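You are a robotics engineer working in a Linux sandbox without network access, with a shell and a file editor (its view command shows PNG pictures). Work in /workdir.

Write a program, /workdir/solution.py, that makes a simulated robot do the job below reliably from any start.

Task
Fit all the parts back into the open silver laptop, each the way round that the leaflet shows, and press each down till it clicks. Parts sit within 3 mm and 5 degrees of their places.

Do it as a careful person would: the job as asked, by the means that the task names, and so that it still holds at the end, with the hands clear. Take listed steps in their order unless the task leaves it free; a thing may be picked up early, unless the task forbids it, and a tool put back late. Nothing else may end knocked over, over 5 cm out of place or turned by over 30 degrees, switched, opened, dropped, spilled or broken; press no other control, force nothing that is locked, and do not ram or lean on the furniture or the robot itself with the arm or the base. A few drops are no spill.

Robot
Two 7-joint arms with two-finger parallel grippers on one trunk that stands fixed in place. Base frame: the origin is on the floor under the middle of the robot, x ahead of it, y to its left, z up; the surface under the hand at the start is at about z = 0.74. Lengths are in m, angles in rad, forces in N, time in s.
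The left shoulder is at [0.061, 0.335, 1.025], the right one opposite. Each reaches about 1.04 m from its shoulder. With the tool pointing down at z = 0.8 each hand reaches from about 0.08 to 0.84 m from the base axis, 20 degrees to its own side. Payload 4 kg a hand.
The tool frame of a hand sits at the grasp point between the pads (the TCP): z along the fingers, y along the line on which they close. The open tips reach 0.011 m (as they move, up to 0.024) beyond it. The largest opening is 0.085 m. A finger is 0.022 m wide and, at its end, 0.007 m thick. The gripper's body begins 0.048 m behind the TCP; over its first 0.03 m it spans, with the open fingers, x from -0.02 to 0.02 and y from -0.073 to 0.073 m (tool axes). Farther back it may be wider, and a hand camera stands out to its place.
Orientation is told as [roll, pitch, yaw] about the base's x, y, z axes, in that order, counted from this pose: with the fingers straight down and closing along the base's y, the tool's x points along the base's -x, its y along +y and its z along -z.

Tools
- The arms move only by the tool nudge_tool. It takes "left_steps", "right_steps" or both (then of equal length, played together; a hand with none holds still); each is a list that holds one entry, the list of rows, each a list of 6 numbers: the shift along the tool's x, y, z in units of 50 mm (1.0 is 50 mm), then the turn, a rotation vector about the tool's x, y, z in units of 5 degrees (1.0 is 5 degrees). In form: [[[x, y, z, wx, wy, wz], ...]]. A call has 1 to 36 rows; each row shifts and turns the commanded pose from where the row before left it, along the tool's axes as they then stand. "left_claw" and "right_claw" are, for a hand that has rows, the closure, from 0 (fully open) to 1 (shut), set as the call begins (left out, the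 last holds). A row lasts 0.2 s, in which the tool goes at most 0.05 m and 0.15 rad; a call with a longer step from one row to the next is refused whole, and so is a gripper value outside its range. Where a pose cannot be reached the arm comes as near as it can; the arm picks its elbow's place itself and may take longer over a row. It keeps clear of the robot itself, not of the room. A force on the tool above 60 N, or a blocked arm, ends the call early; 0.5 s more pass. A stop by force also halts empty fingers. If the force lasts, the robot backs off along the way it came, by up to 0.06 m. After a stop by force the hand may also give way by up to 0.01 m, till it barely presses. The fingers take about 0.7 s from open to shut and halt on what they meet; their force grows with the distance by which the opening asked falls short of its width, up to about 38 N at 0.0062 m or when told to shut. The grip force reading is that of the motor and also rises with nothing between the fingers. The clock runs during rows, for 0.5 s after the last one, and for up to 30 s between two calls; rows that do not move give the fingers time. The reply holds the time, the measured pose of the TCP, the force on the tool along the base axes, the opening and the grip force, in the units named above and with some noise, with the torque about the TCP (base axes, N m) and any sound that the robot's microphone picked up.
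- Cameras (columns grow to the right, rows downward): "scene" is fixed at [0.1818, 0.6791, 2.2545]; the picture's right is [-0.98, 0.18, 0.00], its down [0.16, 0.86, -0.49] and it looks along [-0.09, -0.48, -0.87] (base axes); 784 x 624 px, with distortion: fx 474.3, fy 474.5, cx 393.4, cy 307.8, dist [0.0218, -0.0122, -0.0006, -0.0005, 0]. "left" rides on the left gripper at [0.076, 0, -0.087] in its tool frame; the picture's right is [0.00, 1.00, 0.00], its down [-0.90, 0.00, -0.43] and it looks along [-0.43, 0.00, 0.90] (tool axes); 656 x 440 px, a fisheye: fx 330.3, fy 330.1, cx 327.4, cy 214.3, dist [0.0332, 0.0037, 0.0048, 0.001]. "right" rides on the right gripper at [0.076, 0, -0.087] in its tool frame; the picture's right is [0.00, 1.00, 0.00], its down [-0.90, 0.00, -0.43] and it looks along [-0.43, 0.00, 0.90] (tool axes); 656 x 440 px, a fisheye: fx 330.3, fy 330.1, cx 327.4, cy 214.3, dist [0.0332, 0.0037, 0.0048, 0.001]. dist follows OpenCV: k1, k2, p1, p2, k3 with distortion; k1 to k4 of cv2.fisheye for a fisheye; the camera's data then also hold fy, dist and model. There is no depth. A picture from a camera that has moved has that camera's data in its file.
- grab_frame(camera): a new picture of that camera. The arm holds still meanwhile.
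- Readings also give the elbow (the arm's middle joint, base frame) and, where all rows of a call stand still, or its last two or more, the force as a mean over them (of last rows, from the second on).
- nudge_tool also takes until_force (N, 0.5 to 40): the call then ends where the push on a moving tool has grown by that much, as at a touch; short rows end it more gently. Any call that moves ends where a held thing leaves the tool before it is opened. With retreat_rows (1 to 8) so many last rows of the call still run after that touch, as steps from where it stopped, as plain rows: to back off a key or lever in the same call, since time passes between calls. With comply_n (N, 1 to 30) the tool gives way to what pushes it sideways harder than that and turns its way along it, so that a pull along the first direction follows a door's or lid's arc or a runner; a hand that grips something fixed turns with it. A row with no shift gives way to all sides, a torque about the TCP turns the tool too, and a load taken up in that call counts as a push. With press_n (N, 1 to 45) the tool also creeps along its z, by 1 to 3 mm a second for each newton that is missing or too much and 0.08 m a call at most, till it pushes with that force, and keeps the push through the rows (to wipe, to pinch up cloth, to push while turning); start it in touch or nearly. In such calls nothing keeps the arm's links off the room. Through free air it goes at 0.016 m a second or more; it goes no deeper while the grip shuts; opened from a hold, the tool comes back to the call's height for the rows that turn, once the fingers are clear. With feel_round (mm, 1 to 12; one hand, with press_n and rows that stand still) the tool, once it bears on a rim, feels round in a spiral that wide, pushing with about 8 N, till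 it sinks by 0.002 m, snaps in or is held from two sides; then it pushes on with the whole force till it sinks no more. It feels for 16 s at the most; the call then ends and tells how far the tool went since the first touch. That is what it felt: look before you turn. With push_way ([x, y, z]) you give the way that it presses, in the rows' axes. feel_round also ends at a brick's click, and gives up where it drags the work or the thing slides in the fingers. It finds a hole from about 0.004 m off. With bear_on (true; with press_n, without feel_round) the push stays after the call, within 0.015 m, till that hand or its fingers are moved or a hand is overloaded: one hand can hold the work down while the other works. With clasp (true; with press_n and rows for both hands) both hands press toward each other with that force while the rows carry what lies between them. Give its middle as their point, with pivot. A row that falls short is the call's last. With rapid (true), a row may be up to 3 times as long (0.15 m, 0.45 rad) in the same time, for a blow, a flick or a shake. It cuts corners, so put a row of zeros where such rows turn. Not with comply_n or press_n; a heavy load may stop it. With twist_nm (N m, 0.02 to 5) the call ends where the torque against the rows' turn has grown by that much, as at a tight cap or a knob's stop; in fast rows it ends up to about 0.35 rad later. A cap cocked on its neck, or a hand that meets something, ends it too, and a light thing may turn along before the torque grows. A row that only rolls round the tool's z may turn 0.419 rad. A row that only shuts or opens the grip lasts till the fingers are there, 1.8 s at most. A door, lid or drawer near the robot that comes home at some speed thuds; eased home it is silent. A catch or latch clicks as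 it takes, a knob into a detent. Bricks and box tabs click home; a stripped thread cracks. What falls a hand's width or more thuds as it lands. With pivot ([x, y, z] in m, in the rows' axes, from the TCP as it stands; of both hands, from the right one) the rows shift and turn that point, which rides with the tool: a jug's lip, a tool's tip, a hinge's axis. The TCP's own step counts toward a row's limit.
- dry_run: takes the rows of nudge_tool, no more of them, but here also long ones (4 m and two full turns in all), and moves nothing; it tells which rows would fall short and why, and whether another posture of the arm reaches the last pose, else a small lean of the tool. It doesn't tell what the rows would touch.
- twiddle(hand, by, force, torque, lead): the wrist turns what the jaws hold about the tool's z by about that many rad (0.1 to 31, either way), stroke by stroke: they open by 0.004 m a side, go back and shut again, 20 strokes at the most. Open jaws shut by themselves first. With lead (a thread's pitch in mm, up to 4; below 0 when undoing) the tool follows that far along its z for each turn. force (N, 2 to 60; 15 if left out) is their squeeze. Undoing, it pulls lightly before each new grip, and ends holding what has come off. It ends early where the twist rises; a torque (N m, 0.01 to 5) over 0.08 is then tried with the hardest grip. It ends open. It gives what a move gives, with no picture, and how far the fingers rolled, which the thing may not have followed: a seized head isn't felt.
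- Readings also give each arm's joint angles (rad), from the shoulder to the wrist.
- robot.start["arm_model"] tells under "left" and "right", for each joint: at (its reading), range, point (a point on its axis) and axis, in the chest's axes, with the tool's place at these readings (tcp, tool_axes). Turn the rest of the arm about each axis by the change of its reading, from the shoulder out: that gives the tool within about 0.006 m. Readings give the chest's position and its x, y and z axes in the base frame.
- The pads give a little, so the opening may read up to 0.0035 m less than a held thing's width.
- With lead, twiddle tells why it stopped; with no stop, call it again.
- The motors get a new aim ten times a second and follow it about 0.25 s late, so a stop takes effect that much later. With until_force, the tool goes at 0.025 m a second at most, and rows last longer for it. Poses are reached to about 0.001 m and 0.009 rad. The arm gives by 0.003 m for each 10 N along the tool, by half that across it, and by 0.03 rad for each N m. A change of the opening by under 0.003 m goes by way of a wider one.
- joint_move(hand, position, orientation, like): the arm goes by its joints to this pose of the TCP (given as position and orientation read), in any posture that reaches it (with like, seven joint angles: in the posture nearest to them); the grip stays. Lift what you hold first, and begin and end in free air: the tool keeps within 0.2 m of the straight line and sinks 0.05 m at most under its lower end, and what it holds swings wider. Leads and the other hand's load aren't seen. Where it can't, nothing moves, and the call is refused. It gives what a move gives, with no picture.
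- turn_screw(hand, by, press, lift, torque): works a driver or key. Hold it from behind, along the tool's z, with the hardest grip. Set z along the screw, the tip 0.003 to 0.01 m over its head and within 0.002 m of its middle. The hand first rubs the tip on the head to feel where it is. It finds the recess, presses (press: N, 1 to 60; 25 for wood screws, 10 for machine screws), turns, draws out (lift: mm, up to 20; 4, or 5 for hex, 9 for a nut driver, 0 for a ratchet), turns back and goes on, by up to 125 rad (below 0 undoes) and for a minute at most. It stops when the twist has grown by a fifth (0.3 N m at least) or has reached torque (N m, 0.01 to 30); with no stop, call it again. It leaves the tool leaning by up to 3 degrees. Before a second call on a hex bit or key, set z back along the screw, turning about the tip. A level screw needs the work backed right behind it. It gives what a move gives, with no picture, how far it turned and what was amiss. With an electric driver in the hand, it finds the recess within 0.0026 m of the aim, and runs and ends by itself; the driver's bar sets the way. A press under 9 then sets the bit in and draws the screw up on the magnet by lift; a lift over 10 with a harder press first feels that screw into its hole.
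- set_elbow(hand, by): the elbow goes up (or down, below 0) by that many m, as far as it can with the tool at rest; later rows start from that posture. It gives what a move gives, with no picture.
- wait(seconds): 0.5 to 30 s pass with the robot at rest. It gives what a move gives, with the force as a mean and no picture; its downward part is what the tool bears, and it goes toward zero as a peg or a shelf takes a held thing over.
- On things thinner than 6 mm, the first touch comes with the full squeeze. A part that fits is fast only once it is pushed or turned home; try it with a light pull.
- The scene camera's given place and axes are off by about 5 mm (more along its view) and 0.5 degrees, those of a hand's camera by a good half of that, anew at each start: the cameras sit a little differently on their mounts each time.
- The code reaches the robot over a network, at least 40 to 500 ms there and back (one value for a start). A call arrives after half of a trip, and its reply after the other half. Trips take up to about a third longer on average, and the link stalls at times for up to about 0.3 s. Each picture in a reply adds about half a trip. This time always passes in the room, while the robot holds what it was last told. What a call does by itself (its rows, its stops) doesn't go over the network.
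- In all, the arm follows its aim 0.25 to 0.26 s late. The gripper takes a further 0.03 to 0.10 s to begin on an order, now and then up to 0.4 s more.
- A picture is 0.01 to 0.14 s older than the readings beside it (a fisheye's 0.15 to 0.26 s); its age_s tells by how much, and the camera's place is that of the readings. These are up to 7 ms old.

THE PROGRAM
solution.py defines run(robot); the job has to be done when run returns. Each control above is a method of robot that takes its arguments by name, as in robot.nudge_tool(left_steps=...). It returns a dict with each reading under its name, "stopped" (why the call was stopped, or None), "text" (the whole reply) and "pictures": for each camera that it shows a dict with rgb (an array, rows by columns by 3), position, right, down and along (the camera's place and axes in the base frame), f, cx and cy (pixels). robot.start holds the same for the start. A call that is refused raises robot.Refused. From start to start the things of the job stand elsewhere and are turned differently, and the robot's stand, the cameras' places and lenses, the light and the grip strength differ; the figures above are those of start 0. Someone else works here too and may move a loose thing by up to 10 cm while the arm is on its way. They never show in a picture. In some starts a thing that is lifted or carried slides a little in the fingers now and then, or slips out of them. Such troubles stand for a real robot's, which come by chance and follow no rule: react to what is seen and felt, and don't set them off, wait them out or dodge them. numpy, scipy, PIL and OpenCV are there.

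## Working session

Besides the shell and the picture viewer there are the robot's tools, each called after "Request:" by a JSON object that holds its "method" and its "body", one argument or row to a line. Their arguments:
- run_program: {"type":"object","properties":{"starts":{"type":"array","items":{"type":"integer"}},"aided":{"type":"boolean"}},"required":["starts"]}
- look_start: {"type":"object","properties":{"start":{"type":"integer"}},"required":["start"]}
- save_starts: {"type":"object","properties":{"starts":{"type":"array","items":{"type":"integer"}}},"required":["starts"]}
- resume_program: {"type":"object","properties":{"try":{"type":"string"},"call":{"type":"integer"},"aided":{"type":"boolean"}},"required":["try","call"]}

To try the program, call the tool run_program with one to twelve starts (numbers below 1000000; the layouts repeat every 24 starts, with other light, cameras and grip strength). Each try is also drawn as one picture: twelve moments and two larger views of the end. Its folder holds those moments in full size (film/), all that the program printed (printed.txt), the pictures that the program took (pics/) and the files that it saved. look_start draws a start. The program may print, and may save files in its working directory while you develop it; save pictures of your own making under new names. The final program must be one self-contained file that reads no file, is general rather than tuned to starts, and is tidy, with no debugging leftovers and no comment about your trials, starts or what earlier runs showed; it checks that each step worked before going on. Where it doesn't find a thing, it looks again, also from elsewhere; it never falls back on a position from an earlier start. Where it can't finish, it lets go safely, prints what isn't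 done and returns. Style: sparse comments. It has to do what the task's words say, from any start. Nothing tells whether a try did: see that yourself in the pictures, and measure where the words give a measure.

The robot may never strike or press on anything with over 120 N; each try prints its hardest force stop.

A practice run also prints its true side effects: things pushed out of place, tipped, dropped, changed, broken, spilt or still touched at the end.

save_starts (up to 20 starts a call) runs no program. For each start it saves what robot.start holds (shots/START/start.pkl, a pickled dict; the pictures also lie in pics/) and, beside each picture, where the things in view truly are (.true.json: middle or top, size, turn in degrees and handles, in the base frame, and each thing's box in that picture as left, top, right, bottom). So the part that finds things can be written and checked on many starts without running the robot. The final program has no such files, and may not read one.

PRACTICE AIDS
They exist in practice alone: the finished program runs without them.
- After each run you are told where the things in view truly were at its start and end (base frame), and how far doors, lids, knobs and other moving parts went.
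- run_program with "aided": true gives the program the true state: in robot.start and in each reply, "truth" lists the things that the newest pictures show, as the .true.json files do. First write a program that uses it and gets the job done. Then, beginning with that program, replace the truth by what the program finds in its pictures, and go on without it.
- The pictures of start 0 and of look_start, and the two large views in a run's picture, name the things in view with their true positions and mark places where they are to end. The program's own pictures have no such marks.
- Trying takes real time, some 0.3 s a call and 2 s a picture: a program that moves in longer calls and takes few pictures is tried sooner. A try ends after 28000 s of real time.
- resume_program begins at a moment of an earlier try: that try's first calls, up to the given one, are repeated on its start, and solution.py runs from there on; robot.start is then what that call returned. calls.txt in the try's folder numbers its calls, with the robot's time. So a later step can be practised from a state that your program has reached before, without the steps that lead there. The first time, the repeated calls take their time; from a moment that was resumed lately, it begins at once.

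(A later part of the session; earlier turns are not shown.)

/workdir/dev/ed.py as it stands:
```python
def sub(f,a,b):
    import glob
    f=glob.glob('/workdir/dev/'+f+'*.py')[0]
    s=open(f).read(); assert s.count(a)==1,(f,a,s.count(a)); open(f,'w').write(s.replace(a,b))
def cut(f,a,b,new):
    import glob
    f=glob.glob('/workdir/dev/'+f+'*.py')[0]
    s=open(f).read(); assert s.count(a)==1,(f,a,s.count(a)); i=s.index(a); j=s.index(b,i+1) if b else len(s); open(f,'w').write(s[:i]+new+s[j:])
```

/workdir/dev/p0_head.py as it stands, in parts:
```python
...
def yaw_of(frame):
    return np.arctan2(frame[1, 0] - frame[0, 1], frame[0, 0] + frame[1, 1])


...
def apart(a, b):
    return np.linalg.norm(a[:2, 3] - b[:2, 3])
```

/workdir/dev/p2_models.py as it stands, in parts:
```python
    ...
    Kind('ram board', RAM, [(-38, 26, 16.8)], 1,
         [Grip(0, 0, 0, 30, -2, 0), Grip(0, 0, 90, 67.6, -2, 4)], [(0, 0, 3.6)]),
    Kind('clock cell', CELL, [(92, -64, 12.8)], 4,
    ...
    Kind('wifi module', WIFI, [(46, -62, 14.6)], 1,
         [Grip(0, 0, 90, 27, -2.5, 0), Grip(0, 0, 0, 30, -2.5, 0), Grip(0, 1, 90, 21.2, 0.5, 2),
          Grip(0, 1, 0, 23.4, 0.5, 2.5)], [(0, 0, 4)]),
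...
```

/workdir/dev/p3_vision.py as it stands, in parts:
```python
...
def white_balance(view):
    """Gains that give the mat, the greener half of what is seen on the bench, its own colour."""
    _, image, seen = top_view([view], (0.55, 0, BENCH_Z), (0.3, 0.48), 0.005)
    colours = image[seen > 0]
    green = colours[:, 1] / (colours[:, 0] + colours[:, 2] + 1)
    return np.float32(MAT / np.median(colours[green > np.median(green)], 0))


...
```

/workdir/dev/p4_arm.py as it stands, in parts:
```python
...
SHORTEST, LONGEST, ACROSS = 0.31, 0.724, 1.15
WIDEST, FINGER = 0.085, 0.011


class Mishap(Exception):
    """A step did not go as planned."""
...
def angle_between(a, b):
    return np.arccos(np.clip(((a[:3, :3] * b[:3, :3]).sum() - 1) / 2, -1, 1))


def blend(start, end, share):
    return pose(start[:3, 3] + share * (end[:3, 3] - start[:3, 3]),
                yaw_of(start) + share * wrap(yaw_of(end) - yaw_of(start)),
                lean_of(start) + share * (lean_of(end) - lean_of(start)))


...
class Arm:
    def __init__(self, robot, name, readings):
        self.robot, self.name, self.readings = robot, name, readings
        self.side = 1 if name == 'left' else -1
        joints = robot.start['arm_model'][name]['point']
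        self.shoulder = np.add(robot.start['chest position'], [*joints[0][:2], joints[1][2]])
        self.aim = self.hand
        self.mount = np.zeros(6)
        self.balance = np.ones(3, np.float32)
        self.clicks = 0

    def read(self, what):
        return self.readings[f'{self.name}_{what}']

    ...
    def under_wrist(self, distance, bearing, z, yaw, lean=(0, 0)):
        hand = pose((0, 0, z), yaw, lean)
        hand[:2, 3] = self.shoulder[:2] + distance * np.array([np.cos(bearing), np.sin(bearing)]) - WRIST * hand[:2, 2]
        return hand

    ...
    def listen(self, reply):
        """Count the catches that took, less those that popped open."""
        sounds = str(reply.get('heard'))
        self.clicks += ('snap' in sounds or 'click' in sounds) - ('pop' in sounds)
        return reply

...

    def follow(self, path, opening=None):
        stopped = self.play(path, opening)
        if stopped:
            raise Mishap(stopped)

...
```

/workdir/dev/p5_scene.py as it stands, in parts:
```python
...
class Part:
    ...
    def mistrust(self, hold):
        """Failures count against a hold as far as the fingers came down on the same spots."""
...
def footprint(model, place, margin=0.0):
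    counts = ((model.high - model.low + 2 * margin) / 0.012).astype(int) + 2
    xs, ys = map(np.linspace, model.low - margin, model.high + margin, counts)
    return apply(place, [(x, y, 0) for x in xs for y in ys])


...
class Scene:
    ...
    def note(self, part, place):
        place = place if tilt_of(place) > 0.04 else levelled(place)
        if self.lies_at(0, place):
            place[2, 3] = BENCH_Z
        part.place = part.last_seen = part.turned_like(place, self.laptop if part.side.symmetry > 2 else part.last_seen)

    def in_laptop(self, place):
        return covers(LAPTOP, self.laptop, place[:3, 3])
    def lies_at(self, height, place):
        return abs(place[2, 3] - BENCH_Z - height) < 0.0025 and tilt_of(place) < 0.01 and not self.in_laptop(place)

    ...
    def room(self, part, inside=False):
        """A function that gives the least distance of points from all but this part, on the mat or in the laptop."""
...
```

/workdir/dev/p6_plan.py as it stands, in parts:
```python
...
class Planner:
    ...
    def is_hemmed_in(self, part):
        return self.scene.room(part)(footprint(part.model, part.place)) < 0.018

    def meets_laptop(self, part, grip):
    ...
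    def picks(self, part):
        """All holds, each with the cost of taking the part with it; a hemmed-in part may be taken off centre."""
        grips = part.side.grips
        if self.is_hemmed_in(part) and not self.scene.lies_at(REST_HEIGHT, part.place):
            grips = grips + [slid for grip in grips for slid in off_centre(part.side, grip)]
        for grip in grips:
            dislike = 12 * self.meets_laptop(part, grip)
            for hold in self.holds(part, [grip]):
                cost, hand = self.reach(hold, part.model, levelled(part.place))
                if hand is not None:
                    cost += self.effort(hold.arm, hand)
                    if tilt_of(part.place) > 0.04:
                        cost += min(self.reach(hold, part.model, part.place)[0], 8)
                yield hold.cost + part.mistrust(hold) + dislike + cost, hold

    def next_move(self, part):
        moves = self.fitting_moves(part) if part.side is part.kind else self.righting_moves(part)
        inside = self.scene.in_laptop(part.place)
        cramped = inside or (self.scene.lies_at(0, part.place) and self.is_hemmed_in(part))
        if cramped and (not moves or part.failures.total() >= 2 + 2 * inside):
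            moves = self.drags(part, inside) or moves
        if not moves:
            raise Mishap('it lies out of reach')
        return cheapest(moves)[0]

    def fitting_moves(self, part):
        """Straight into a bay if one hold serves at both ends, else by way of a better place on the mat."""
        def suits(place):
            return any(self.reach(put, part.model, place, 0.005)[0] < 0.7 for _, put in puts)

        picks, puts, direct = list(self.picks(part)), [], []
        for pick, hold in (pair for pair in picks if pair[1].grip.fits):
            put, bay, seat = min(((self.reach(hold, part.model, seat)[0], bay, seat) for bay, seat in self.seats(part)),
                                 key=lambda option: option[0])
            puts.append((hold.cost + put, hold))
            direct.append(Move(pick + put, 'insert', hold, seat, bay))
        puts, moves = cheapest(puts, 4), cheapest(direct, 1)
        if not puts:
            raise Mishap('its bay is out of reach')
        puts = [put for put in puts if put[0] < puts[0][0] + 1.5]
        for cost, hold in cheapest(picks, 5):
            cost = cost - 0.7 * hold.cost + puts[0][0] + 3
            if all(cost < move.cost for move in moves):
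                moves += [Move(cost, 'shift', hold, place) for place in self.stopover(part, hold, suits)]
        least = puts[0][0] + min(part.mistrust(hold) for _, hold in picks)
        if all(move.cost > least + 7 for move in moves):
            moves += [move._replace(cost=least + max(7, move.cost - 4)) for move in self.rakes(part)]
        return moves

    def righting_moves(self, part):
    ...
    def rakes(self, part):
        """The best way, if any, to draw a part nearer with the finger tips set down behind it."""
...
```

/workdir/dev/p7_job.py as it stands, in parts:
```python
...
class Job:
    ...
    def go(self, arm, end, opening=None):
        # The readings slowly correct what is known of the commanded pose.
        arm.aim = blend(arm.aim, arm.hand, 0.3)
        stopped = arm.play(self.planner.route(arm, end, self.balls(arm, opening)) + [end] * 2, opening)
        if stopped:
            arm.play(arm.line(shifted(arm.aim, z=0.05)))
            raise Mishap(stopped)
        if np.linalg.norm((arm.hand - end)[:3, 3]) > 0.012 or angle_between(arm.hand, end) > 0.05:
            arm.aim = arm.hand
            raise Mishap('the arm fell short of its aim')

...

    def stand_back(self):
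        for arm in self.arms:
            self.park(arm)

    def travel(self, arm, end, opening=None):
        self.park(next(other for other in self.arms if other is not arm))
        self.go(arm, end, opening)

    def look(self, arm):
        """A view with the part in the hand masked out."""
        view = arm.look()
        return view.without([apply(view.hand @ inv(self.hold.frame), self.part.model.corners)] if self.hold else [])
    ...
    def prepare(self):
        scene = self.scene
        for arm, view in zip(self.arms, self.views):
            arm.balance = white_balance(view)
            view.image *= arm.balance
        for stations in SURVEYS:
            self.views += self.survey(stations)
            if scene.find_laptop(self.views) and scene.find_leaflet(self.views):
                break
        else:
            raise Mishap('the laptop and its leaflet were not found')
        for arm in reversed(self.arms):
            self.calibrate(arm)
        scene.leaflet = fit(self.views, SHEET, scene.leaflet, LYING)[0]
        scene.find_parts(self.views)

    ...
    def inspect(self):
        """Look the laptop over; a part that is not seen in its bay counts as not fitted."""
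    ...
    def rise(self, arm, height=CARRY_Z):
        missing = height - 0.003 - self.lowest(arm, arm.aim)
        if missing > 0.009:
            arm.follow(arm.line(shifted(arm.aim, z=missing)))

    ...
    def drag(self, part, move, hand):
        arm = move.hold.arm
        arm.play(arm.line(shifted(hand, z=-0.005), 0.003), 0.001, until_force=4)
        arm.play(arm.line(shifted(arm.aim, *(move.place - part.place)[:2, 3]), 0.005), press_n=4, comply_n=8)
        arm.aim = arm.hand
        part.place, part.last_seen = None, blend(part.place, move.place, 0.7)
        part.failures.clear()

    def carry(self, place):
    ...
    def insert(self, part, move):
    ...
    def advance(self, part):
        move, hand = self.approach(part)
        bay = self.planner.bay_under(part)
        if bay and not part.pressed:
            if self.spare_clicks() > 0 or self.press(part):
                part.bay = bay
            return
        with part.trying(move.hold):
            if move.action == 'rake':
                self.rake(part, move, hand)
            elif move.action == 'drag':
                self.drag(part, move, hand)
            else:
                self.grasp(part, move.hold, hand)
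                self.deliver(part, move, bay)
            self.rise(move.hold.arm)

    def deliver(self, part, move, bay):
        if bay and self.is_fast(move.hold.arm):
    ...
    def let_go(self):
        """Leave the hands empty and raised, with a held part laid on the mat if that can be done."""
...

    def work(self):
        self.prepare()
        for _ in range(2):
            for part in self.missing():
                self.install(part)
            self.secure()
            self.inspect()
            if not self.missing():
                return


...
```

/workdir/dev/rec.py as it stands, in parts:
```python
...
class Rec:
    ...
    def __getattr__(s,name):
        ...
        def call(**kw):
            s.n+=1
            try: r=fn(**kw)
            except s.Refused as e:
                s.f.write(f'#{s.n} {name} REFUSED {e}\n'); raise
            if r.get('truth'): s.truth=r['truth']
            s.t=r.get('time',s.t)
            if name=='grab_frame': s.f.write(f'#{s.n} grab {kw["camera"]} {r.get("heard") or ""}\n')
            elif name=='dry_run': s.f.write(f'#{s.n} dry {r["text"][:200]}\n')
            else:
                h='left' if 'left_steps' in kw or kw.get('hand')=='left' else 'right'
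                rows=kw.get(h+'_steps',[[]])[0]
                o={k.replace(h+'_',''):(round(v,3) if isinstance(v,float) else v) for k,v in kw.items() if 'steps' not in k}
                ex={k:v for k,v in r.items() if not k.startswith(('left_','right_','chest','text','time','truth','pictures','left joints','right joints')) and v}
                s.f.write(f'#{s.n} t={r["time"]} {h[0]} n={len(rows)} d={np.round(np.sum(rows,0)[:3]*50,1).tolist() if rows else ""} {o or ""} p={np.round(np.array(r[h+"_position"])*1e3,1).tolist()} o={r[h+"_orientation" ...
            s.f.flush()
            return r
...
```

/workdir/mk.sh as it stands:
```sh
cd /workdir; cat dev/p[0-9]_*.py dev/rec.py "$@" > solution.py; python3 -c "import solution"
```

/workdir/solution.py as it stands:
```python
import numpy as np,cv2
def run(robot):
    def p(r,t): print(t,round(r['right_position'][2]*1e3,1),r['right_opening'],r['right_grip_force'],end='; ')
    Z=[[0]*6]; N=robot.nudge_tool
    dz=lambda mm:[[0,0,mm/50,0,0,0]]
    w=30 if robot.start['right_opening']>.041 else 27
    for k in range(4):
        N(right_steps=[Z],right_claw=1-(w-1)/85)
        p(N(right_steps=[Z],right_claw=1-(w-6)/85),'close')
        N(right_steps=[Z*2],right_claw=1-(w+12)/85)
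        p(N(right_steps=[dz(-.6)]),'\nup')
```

```bash
cd /workdir && python3 - <<'E'
import sys; sys.path.insert(0,'dev')
from ed import *
sub('p2','[Grip(0, 0, 0, 30, -2, 0), Grip(0, 0, 90, 67.6, -2, 4)]','[Grip(0, 0, 0, 30, -2.8, 0), Grip(0, 0, 90, 67.6, -2.8, 4)]')
sub('p2','Grip(0, 0, 90, 27, -2.5, 0), Grip(0, 0, 0, 30, -2.5, 0)','Grip(0, 0, 90, 27, -3.4, 0), Grip(0, 0, 0, 30, -3.4, 0)')
sub('p4','''WIDEST, FINGER = 0.085, 0.011
''','''WIDEST, FINGER = 0.085, 0.011
PARKED_JOINTS = [-0.9, 0.25, 0, 1.8, 0, 1.1, 0.95]
''')
sub('p4','''        self.aim = self.hand
        self.mount = np''','''        self.aside = self.under_wrist(0.38, 0.9 * self.side, 0.98, 3.1 * self.side)
        self.aim = self.hand
        self.cramped = False
        self.mount = np''')
sub('p4','''    def follow(self, path''','''    def unwind(self):
        """Go aside by the joints, into the elbow-up posture on which the planning counts."""
        with contextlib.suppress(self.robot.Refused):
            reply = self.robot.joint_move(hand=self.name, position=self.aside[:3, 3].tolist(),
                                          orientation=[0, 0, float(yaw_of(self.aside))], like=PARKED_JOINTS)
            self.readings.update(self.listen(reply))
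            self.aim, self.cramped = self.hand if reply['stopped'] else self.aside, False

    def follow(self, path''')
cut('p7','''        if np.linalg.norm((arm.hand - end)[:3, 3]) > 0.012''','    def stand_back','''        arm.cramped = np.linalg.norm((arm.hand - end)[:3, 3]) > 0.012 or angle_between(arm.hand, end) > 0.05
        if arm.cramped:
            arm.aim = arm.hand
            raise Mishap('the arm fell short of its aim')

    def park(self, arm):
        if apart(arm.aim, arm.aside) > 0.02:
            self.go(arm, arm.aside)
        if arm.cramped or not np.allclose(arm.read('joint angles'), PARKED_JOINTS, atol=1):
            arm.unwind()

''')
sub('p7','''        for arm in self.arms:
            with contextlib.suppress(Mishap):
                self.rise(arm)
''','''        for arm in self.arms:
            with contextlib.suppress(Mishap):
                self.rise(arm)
                if arm.cramped:
                    self.park(arm)
            if arm.cramped:
                with contextlib.suppress(Mishap):
                    self.rise(arm, BENCH_Z + 0.2)
                arm.unwind()
''')
sub('p7','''        scene = self.scene
        for arm, view in zip(self.arms, self.views):
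            arm.balance = white_balance(view)
            view.image *= arm.balance
        for stations''','''        scene = self.scene
        for stations''')
sub('p7','''    def work(self):
        self.prepare()
''','''    def persist(self, step):
        for _ in range(2):
            try:
                return step()
            except Mishap as mishap:
                print(f'Trying again: {mishap}')
                self.let_go()
                self.stand_back()
        return step()

    def work(self):
        for arm, view in zip(self.arms, self.views):
            arm.balance = white_balance(view)
            view.image *= arm.balance
            arm.unwind()
        self.persist(self.prepare)
''')
sub('p7','''            self.inspect()
''','''            self.persist(self.inspect)
''')
# planner
sub('p6','''        return self.scene.room(part)(footprint(part.model, part.place)) < 0.018
''','''        return (not self.scene.lies_at(REST_HEIGHT, part.place)
                and self.scene.room(part)(footprint(part.model, part.place)) < 0.018)
''')
sub('p6','if self.is_hemmed_in(part) and not self.scene.lies_at(REST_HEIGHT, part.place):','if self.is_hemmed_in(part):')
sub('p6','''        cramped = inside or (self.scene.lies_at(0, part.place) and self.is_hemmed_in(part))
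        if cramped and''','''        slides = inside or self.scene.lies_at(0, part.place)
        if slides and self.is_hemmed_in(part) and''')
sub('p6','''        picks, puts, direct = list(self.picks(part)), [], []
''','''        picks, puts, direct, in_the_open = list(self.picks(part)), [], [], not self.is_hemmed_in(part)
''')
sub('p6','puts.append((hold.cost + put, hold))','puts.append((hold.cost + put + in_the_open * part.mistrust(hold), hold))')
cut('p6','        least = puts[0][0] + min','        return moves','''        least = puts[0][0]
        if all(move.cost > least + 7 for move in moves):
            moves += [move._replace(cost=least + max(7, move.cost - 4) + part.mistrust(move.hold))
                      for move in self.rakes(part)]
''')
sub('p7','''blend(part.place, move.place, 0.7)
        part.failures.clear()
''','''blend(part.place, move.place, 0.7)
''')
sub('p7','''            self.rise(move.hold.arm)
''','''            self.rise(move.hold.arm)
        part.failures.clear()
''')
sub('p5','''            place[2, 3] = BENCH_Z
''','''            place[2, 3] = BENCH_Z
        if part.last_seen is not None and apart(place, part.last_seen) > 0.03:
            part.failures.clear()
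''')
E
python3 - <<'E'
s=open('/workdir/dev/rec.py').read()
s=s.replace("for k,v in kw.items() if 'steps' not in k}","for k,v in kw.items() if 'steps' not in k and k not in('position','orientation','like')}")
open('/workdir/dev/rec.py','w').write(s)
E
cat > dev/short.py <<'E'
def _w(self,part): raise Mishap('test end')
Job.install=_w
import builtins as _b
def print(s):
    if 'Not fitted' not in s: _b.print(s)
E
sh mk.sh dev/short.py; cat dev/p[0-9]_*.py | awk 'length>120'
```

```text
(no output)
```

Request:
{"method": "run_program", "body": {
  "starts": [4808,4809,16],
  "aided": true
}}

```text
start 4808: the program ran to its end; ended at 114 s after 26 calls; force stops 0; side effects: none; picture: runs/043_start4808/film.png
truly, at the start (base frame, m): silver laptop middle [0.619, -0.073, 0.75], turned -89.0 degrees; blower fan middle [0.411, 0.026, 0.745], turned 130.0 degrees; copper heat pipe middle [0.666, 0.224, 0.744], turned -106.0 degrees; laptop ram board middle [0.451, -0.362, 0.756], turned -65.0 degrees; wifi module middle [0.521, -0.309, 0.756], turned -65.0 degrees; yellow clock cell middle [0.542, -0.352, 0.757], turned -65.0 degrees; slim disk middle [0.684, -0.375, 0.744], turned 9.0 degrees; blue port board middle [0.487, -0.433, 0.758], turned -65.0 degrees; charging board middle [0.563, -0.397, 0.76], turned -65.0 degrees; flat battery middle [0.865, 0.263, 0.745], turned -19.0 degrees; laptop speaker middle [0.548, 0.159, 0.745], turned -123.0 degrees; laptop speaker middle [0.337, 0.139, 0.745], turned 162.0 degrees; pink parts rest middle [0.499, -0.374, 0.747], turned -65.0 degrees; power module middle [0.543, 0.412, 0.766], turned -90.0 degrees; red ram stick middle [0.685, 0.408, 0.763], turned -90.0 degrees; leaflet middle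 [0.861, -0.075, 0.873], turned -91.0 degrees
truly, at the end (base frame, m): silver laptop middle [0.619, -0.073, 0.75], turned -89.0 degrees; blower fan middle [0.411, 0.026, 0.745], turned 130.0 degrees; copper heat pipe middle [0.666, 0.224, 0.744], turned -106.0 degrees; laptop ram board middle [0.451, -0.362, 0.756], turned -65.0 degrees; wifi module middle [0.521, -0.309, 0.756], turned -65.0 degrees; yellow clock cell middle [0.542, -0.352, 0.757], turned -65.0 degrees; slim disk middle [0.684, -0.375, 0.744], turned 9.0 degrees; blue port board middle [0.487, -0.433, 0.758], turned -65.0 degrees; charging board middle [0.563, -0.397, 0.76], turned -65.0 degrees; laptop speaker middle [0.548, 0.159, 0.745], turned -123.0 degrees; laptop speaker middle [0.337, 0.139, 0.745], turned 162.0 degrees; cooler fan middle [0.523, 0.588, 0.753], turned -90.0 degrees; finned heat sink middle [0.543, 0.49, 0.763], turned -90.0 degrees; processor middle [0.603, 0.6, 0.756], turned -90.0 degrees; power module middle [0.543, 0.412, 0.766], turned -90.0 degrees; pink parts rest middle [0.499, -0.374, 0.747], turned -65.0 degrees
Stopping: test end

start 4809: the program ran to its end; ended at 114 s after 28 calls; force stops 0; side effects: none; picture: runs/043_start4809/film.png
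truly, at the start (base frame, m): silver laptop middle [0.527, -0.04, 0.75], turned -167.0 degrees; blower fan middle [0.476, 0.322, 0.745], turned -164.0 degrees; copper heat pipe middle [0.637, 0.233, 0.744], turned -100.0 degrees; laptop ram board middle [0.42, -0.274, 0.756], turned -94.0 degrees; wifi module middle [0.507, -0.262, 0.756], turned -94.0 degrees; yellow clock cell middle [0.503, -0.31, 0.757], turned -94.0 degrees; slim disk middle [0.6, -0.273, 0.744], turned -64.0 degrees; blue port board middle [0.416, -0.354, 0.758], turned -94.0 degrees; charging board middle [0.5, -0.36, 0.76], turned -94.0 degrees; flat battery middle [0.808, 0.284, 0.745], turned -147.0 degrees; laptop speaker middle [0.5, 0.198, 0.745], turned -108.0 degrees; laptop speaker middle [0.403, 0.213, 0.745], turned 165.0 degrees; pink parts rest middle [0.455, -0.308, 0.747], turned -94.0 degrees; power module middle [0.543, 0.412, 0.766], turned -90.0 degrees; red ram stick middle [0.685, 0.408, 0.763], turned -90.0 degrees; red ram stick middle [0.685, 0.45, 0.763], turned -90.0 degrees
truly, at the end (base frame, m): silver laptop middle [0.527, -0.04, 0.75], turned -167.0 degrees; blower fan middle [0.476, 0.322, 0.745], turned -164.0 degrees; copper heat pipe middle [0.637, 0.233, 0.744], turned -100.0 degrees; laptop ram board middle [0.42, -0.274, 0.756], turned -94.0 degrees; wifi module middle [0.507, -0.262, 0.756], turned -94.0 degrees; yellow clock cell middle [0.503, -0.31, 0.757], turned -94.0 degrees; slim disk middle [0.6, -0.273, 0.744], turned -64.0 degrees; blue port board middle [0.416, -0.354, 0.758], turned -94.0 degrees; charging board middle [0.5, -0.36, 0.76], turned -94.0 degrees; flat battery middle [0.808, 0.284, 0.745], turned -147.0 degrees; laptop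 speaker middle [0.5, 0.198, 0.745], turned -108.0 degrees; laptop speaker middle [0.403, 0.213, 0.745], turned 165.0 degrees; cooler fan middle [0.523, 0.588, 0.753], turned -90.0 degrees; finned heat sink middle [0.543, 0.49, 0.763], turned -90.0 degrees; processor middle [0.603, 0.6, 0.756], turned -90.0 degrees; power module middle [0.543, 0.412, 0.766], turned -90.0 degrees
Stopping: test end

start 16: the program ran to its end; ended at 115 s after 26 calls; force stops 0; side effects: none; picture: runs/043_start16/film.png
truly, at the start (base frame, m): silver laptop middle [0.552, -0.041, 0.75], turned 7.0 degrees; blower fan middle [0.924, 0.175, 0.745], turned -1.0 degrees; copper heat pipe middle [0.62, 0.216, 0.744], turned 161.0 degrees; laptop ram board middle [0.54, -0.3, 0.756], turned -103.0 degrees; wifi module middle [0.627, -0.301, 0.756], turned -103.0 degrees; yellow clock cell middle [0.617, -0.347, 0.757], turned -103.0 degrees; slim disk middle [0.762, -0.489, 0.744], turned 166.0 degrees; blue port board middle [0.524, -0.378, 0.758], turned -103.0 degrees; charging board middle [0.606, -0.396, 0.76], turned -103.0 degrees; flat battery middle [0.76, 0.216, 0.745], turned -94.0 degrees; laptop speaker middle [0.429, 0.266, 0.745], turned 133.0 degrees; laptop speaker middle [0.451, 0.182, 0.745], turned 6.0 degrees; pink parts rest middle [0.57, -0.339, 0.747], turned -103.0 degrees; black video plug middle [0.625, -0.665, 0.745], turned -90.0 degrees; leaflet middle [0.867, -0.134, 0.873], turned -86.0 degrees
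truly, at the end (base frame, m): silver laptop middle [0.552, -0.041, 0.75], turned 7.0 degrees; copper heat pipe middle [0.62, 0.216, 0.744], turned 161.0 degrees; laptop ram board middle [0.54, -0.3, 0.756], turned -103.0 degrees; wifi module middle [0.627, -0.301, 0.756], turned -103.0 degrees; yellow clock cell middle [0.617, -0.347, 0.757], turned -103.0 degrees; slim disk middle [0.762, -0.489, 0.744], turned 166.0 degrees; blue port board middle [0.524, -0.378, 0.758], turned -103.0 degrees; charging board middle [0.606, -0.396, 0.76], turned -103.0 degrees; flat battery middle [0.76, 0.216, 0.745], turned -94.0 degrees; laptop speaker middle [0.429, 0.266, 0.745], turned 133.0 degrees; laptop speaker middle [0.451, 0.182, 0.745], turned 6.0 degrees; cooler fan middle [0.523, 0.588, 0.753], turned -90.0 degrees; finned heat sink middle [0.543, 0.49, 0.763], turned -90.0 degrees; power module middle [0.543, 0.412, 0.766], turned -90.0 degrees; black video plug middle [0.625, -0.665, 0.745], turned -90.0 degrees; card rack middle [0.623, 0.512, 0.747], turned -90.0 degrees
Stopping: test end
```

```bash
cd /workdir && for s in 4808 4809 16; do grep -E "'hand'|REFUSED" runs/043_start$s/log.txt | sed -E 's/F=.* j=/j=/' | cut -c1-200; done; cut -c1-40 runs/043_start4809/calls.txt | awk '{printf "%s ", substr($4,1,1)}'; python3 dev/plansim.py | grep -c '!!'
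```

```text
#1 t=5.3 l n=0 d= {'hand': 'left'} p=[295.5, 627.9, 980.6] o=[0.002, -0.002, 3.101] j=[-0.9, 0.2, 0.0, 1.8, -0.0, 1.1, 1.0] 
#2 t=13.9 r n=0 d= {'hand': 'right'} p=[296.2, -628.1, 979.4] o=[0.0, -0.004, -3.101] j=[-0.9, 0.2, 0.0, 1.8, 0.0, 1.1, 0.9] 
#1 t=5.5 l n=0 d= {'hand': 'left'} p=[296.0, 627.9, 980.3] o=[-0.002, 0.0, 3.1] j=[-0.9, 0.2, 0.0, 1.8, -0.0, 1.1, 1.0] 
#2 t=11.3 r n=0 d= {'hand': 'right'} p=[295.7, -627.7, 980.1] o=[0.0, 0.0, -3.1] j=[-0.9, 0.2, -0.0, 1.8, 0.0, 1.1, 0.9] 
#1 t=5.4 l n=0 d= {'hand': 'left'} p=[296.3, 627.8, 980.3] o=[-0.002, 0.002, 3.098] j=[-0.9, 0.2, 0.0, 1.8, -0.0, 1.1, 1.0] 
#2 t=16.3 r n=0 d= {'hand': 'right'} p=[296.2, -628.3, 980.3] o=[-0.003, -0.003, -3.101] j=[-0.9, 0.2, 0.0, 1.8, -0.0, 1.1, 1.0] 
j j n g n g n n g n g n n g n g n g n n g n g n g n g n 0
```

```bash
cd /workdir && sh mk.sh
```

```text
(no output)
```

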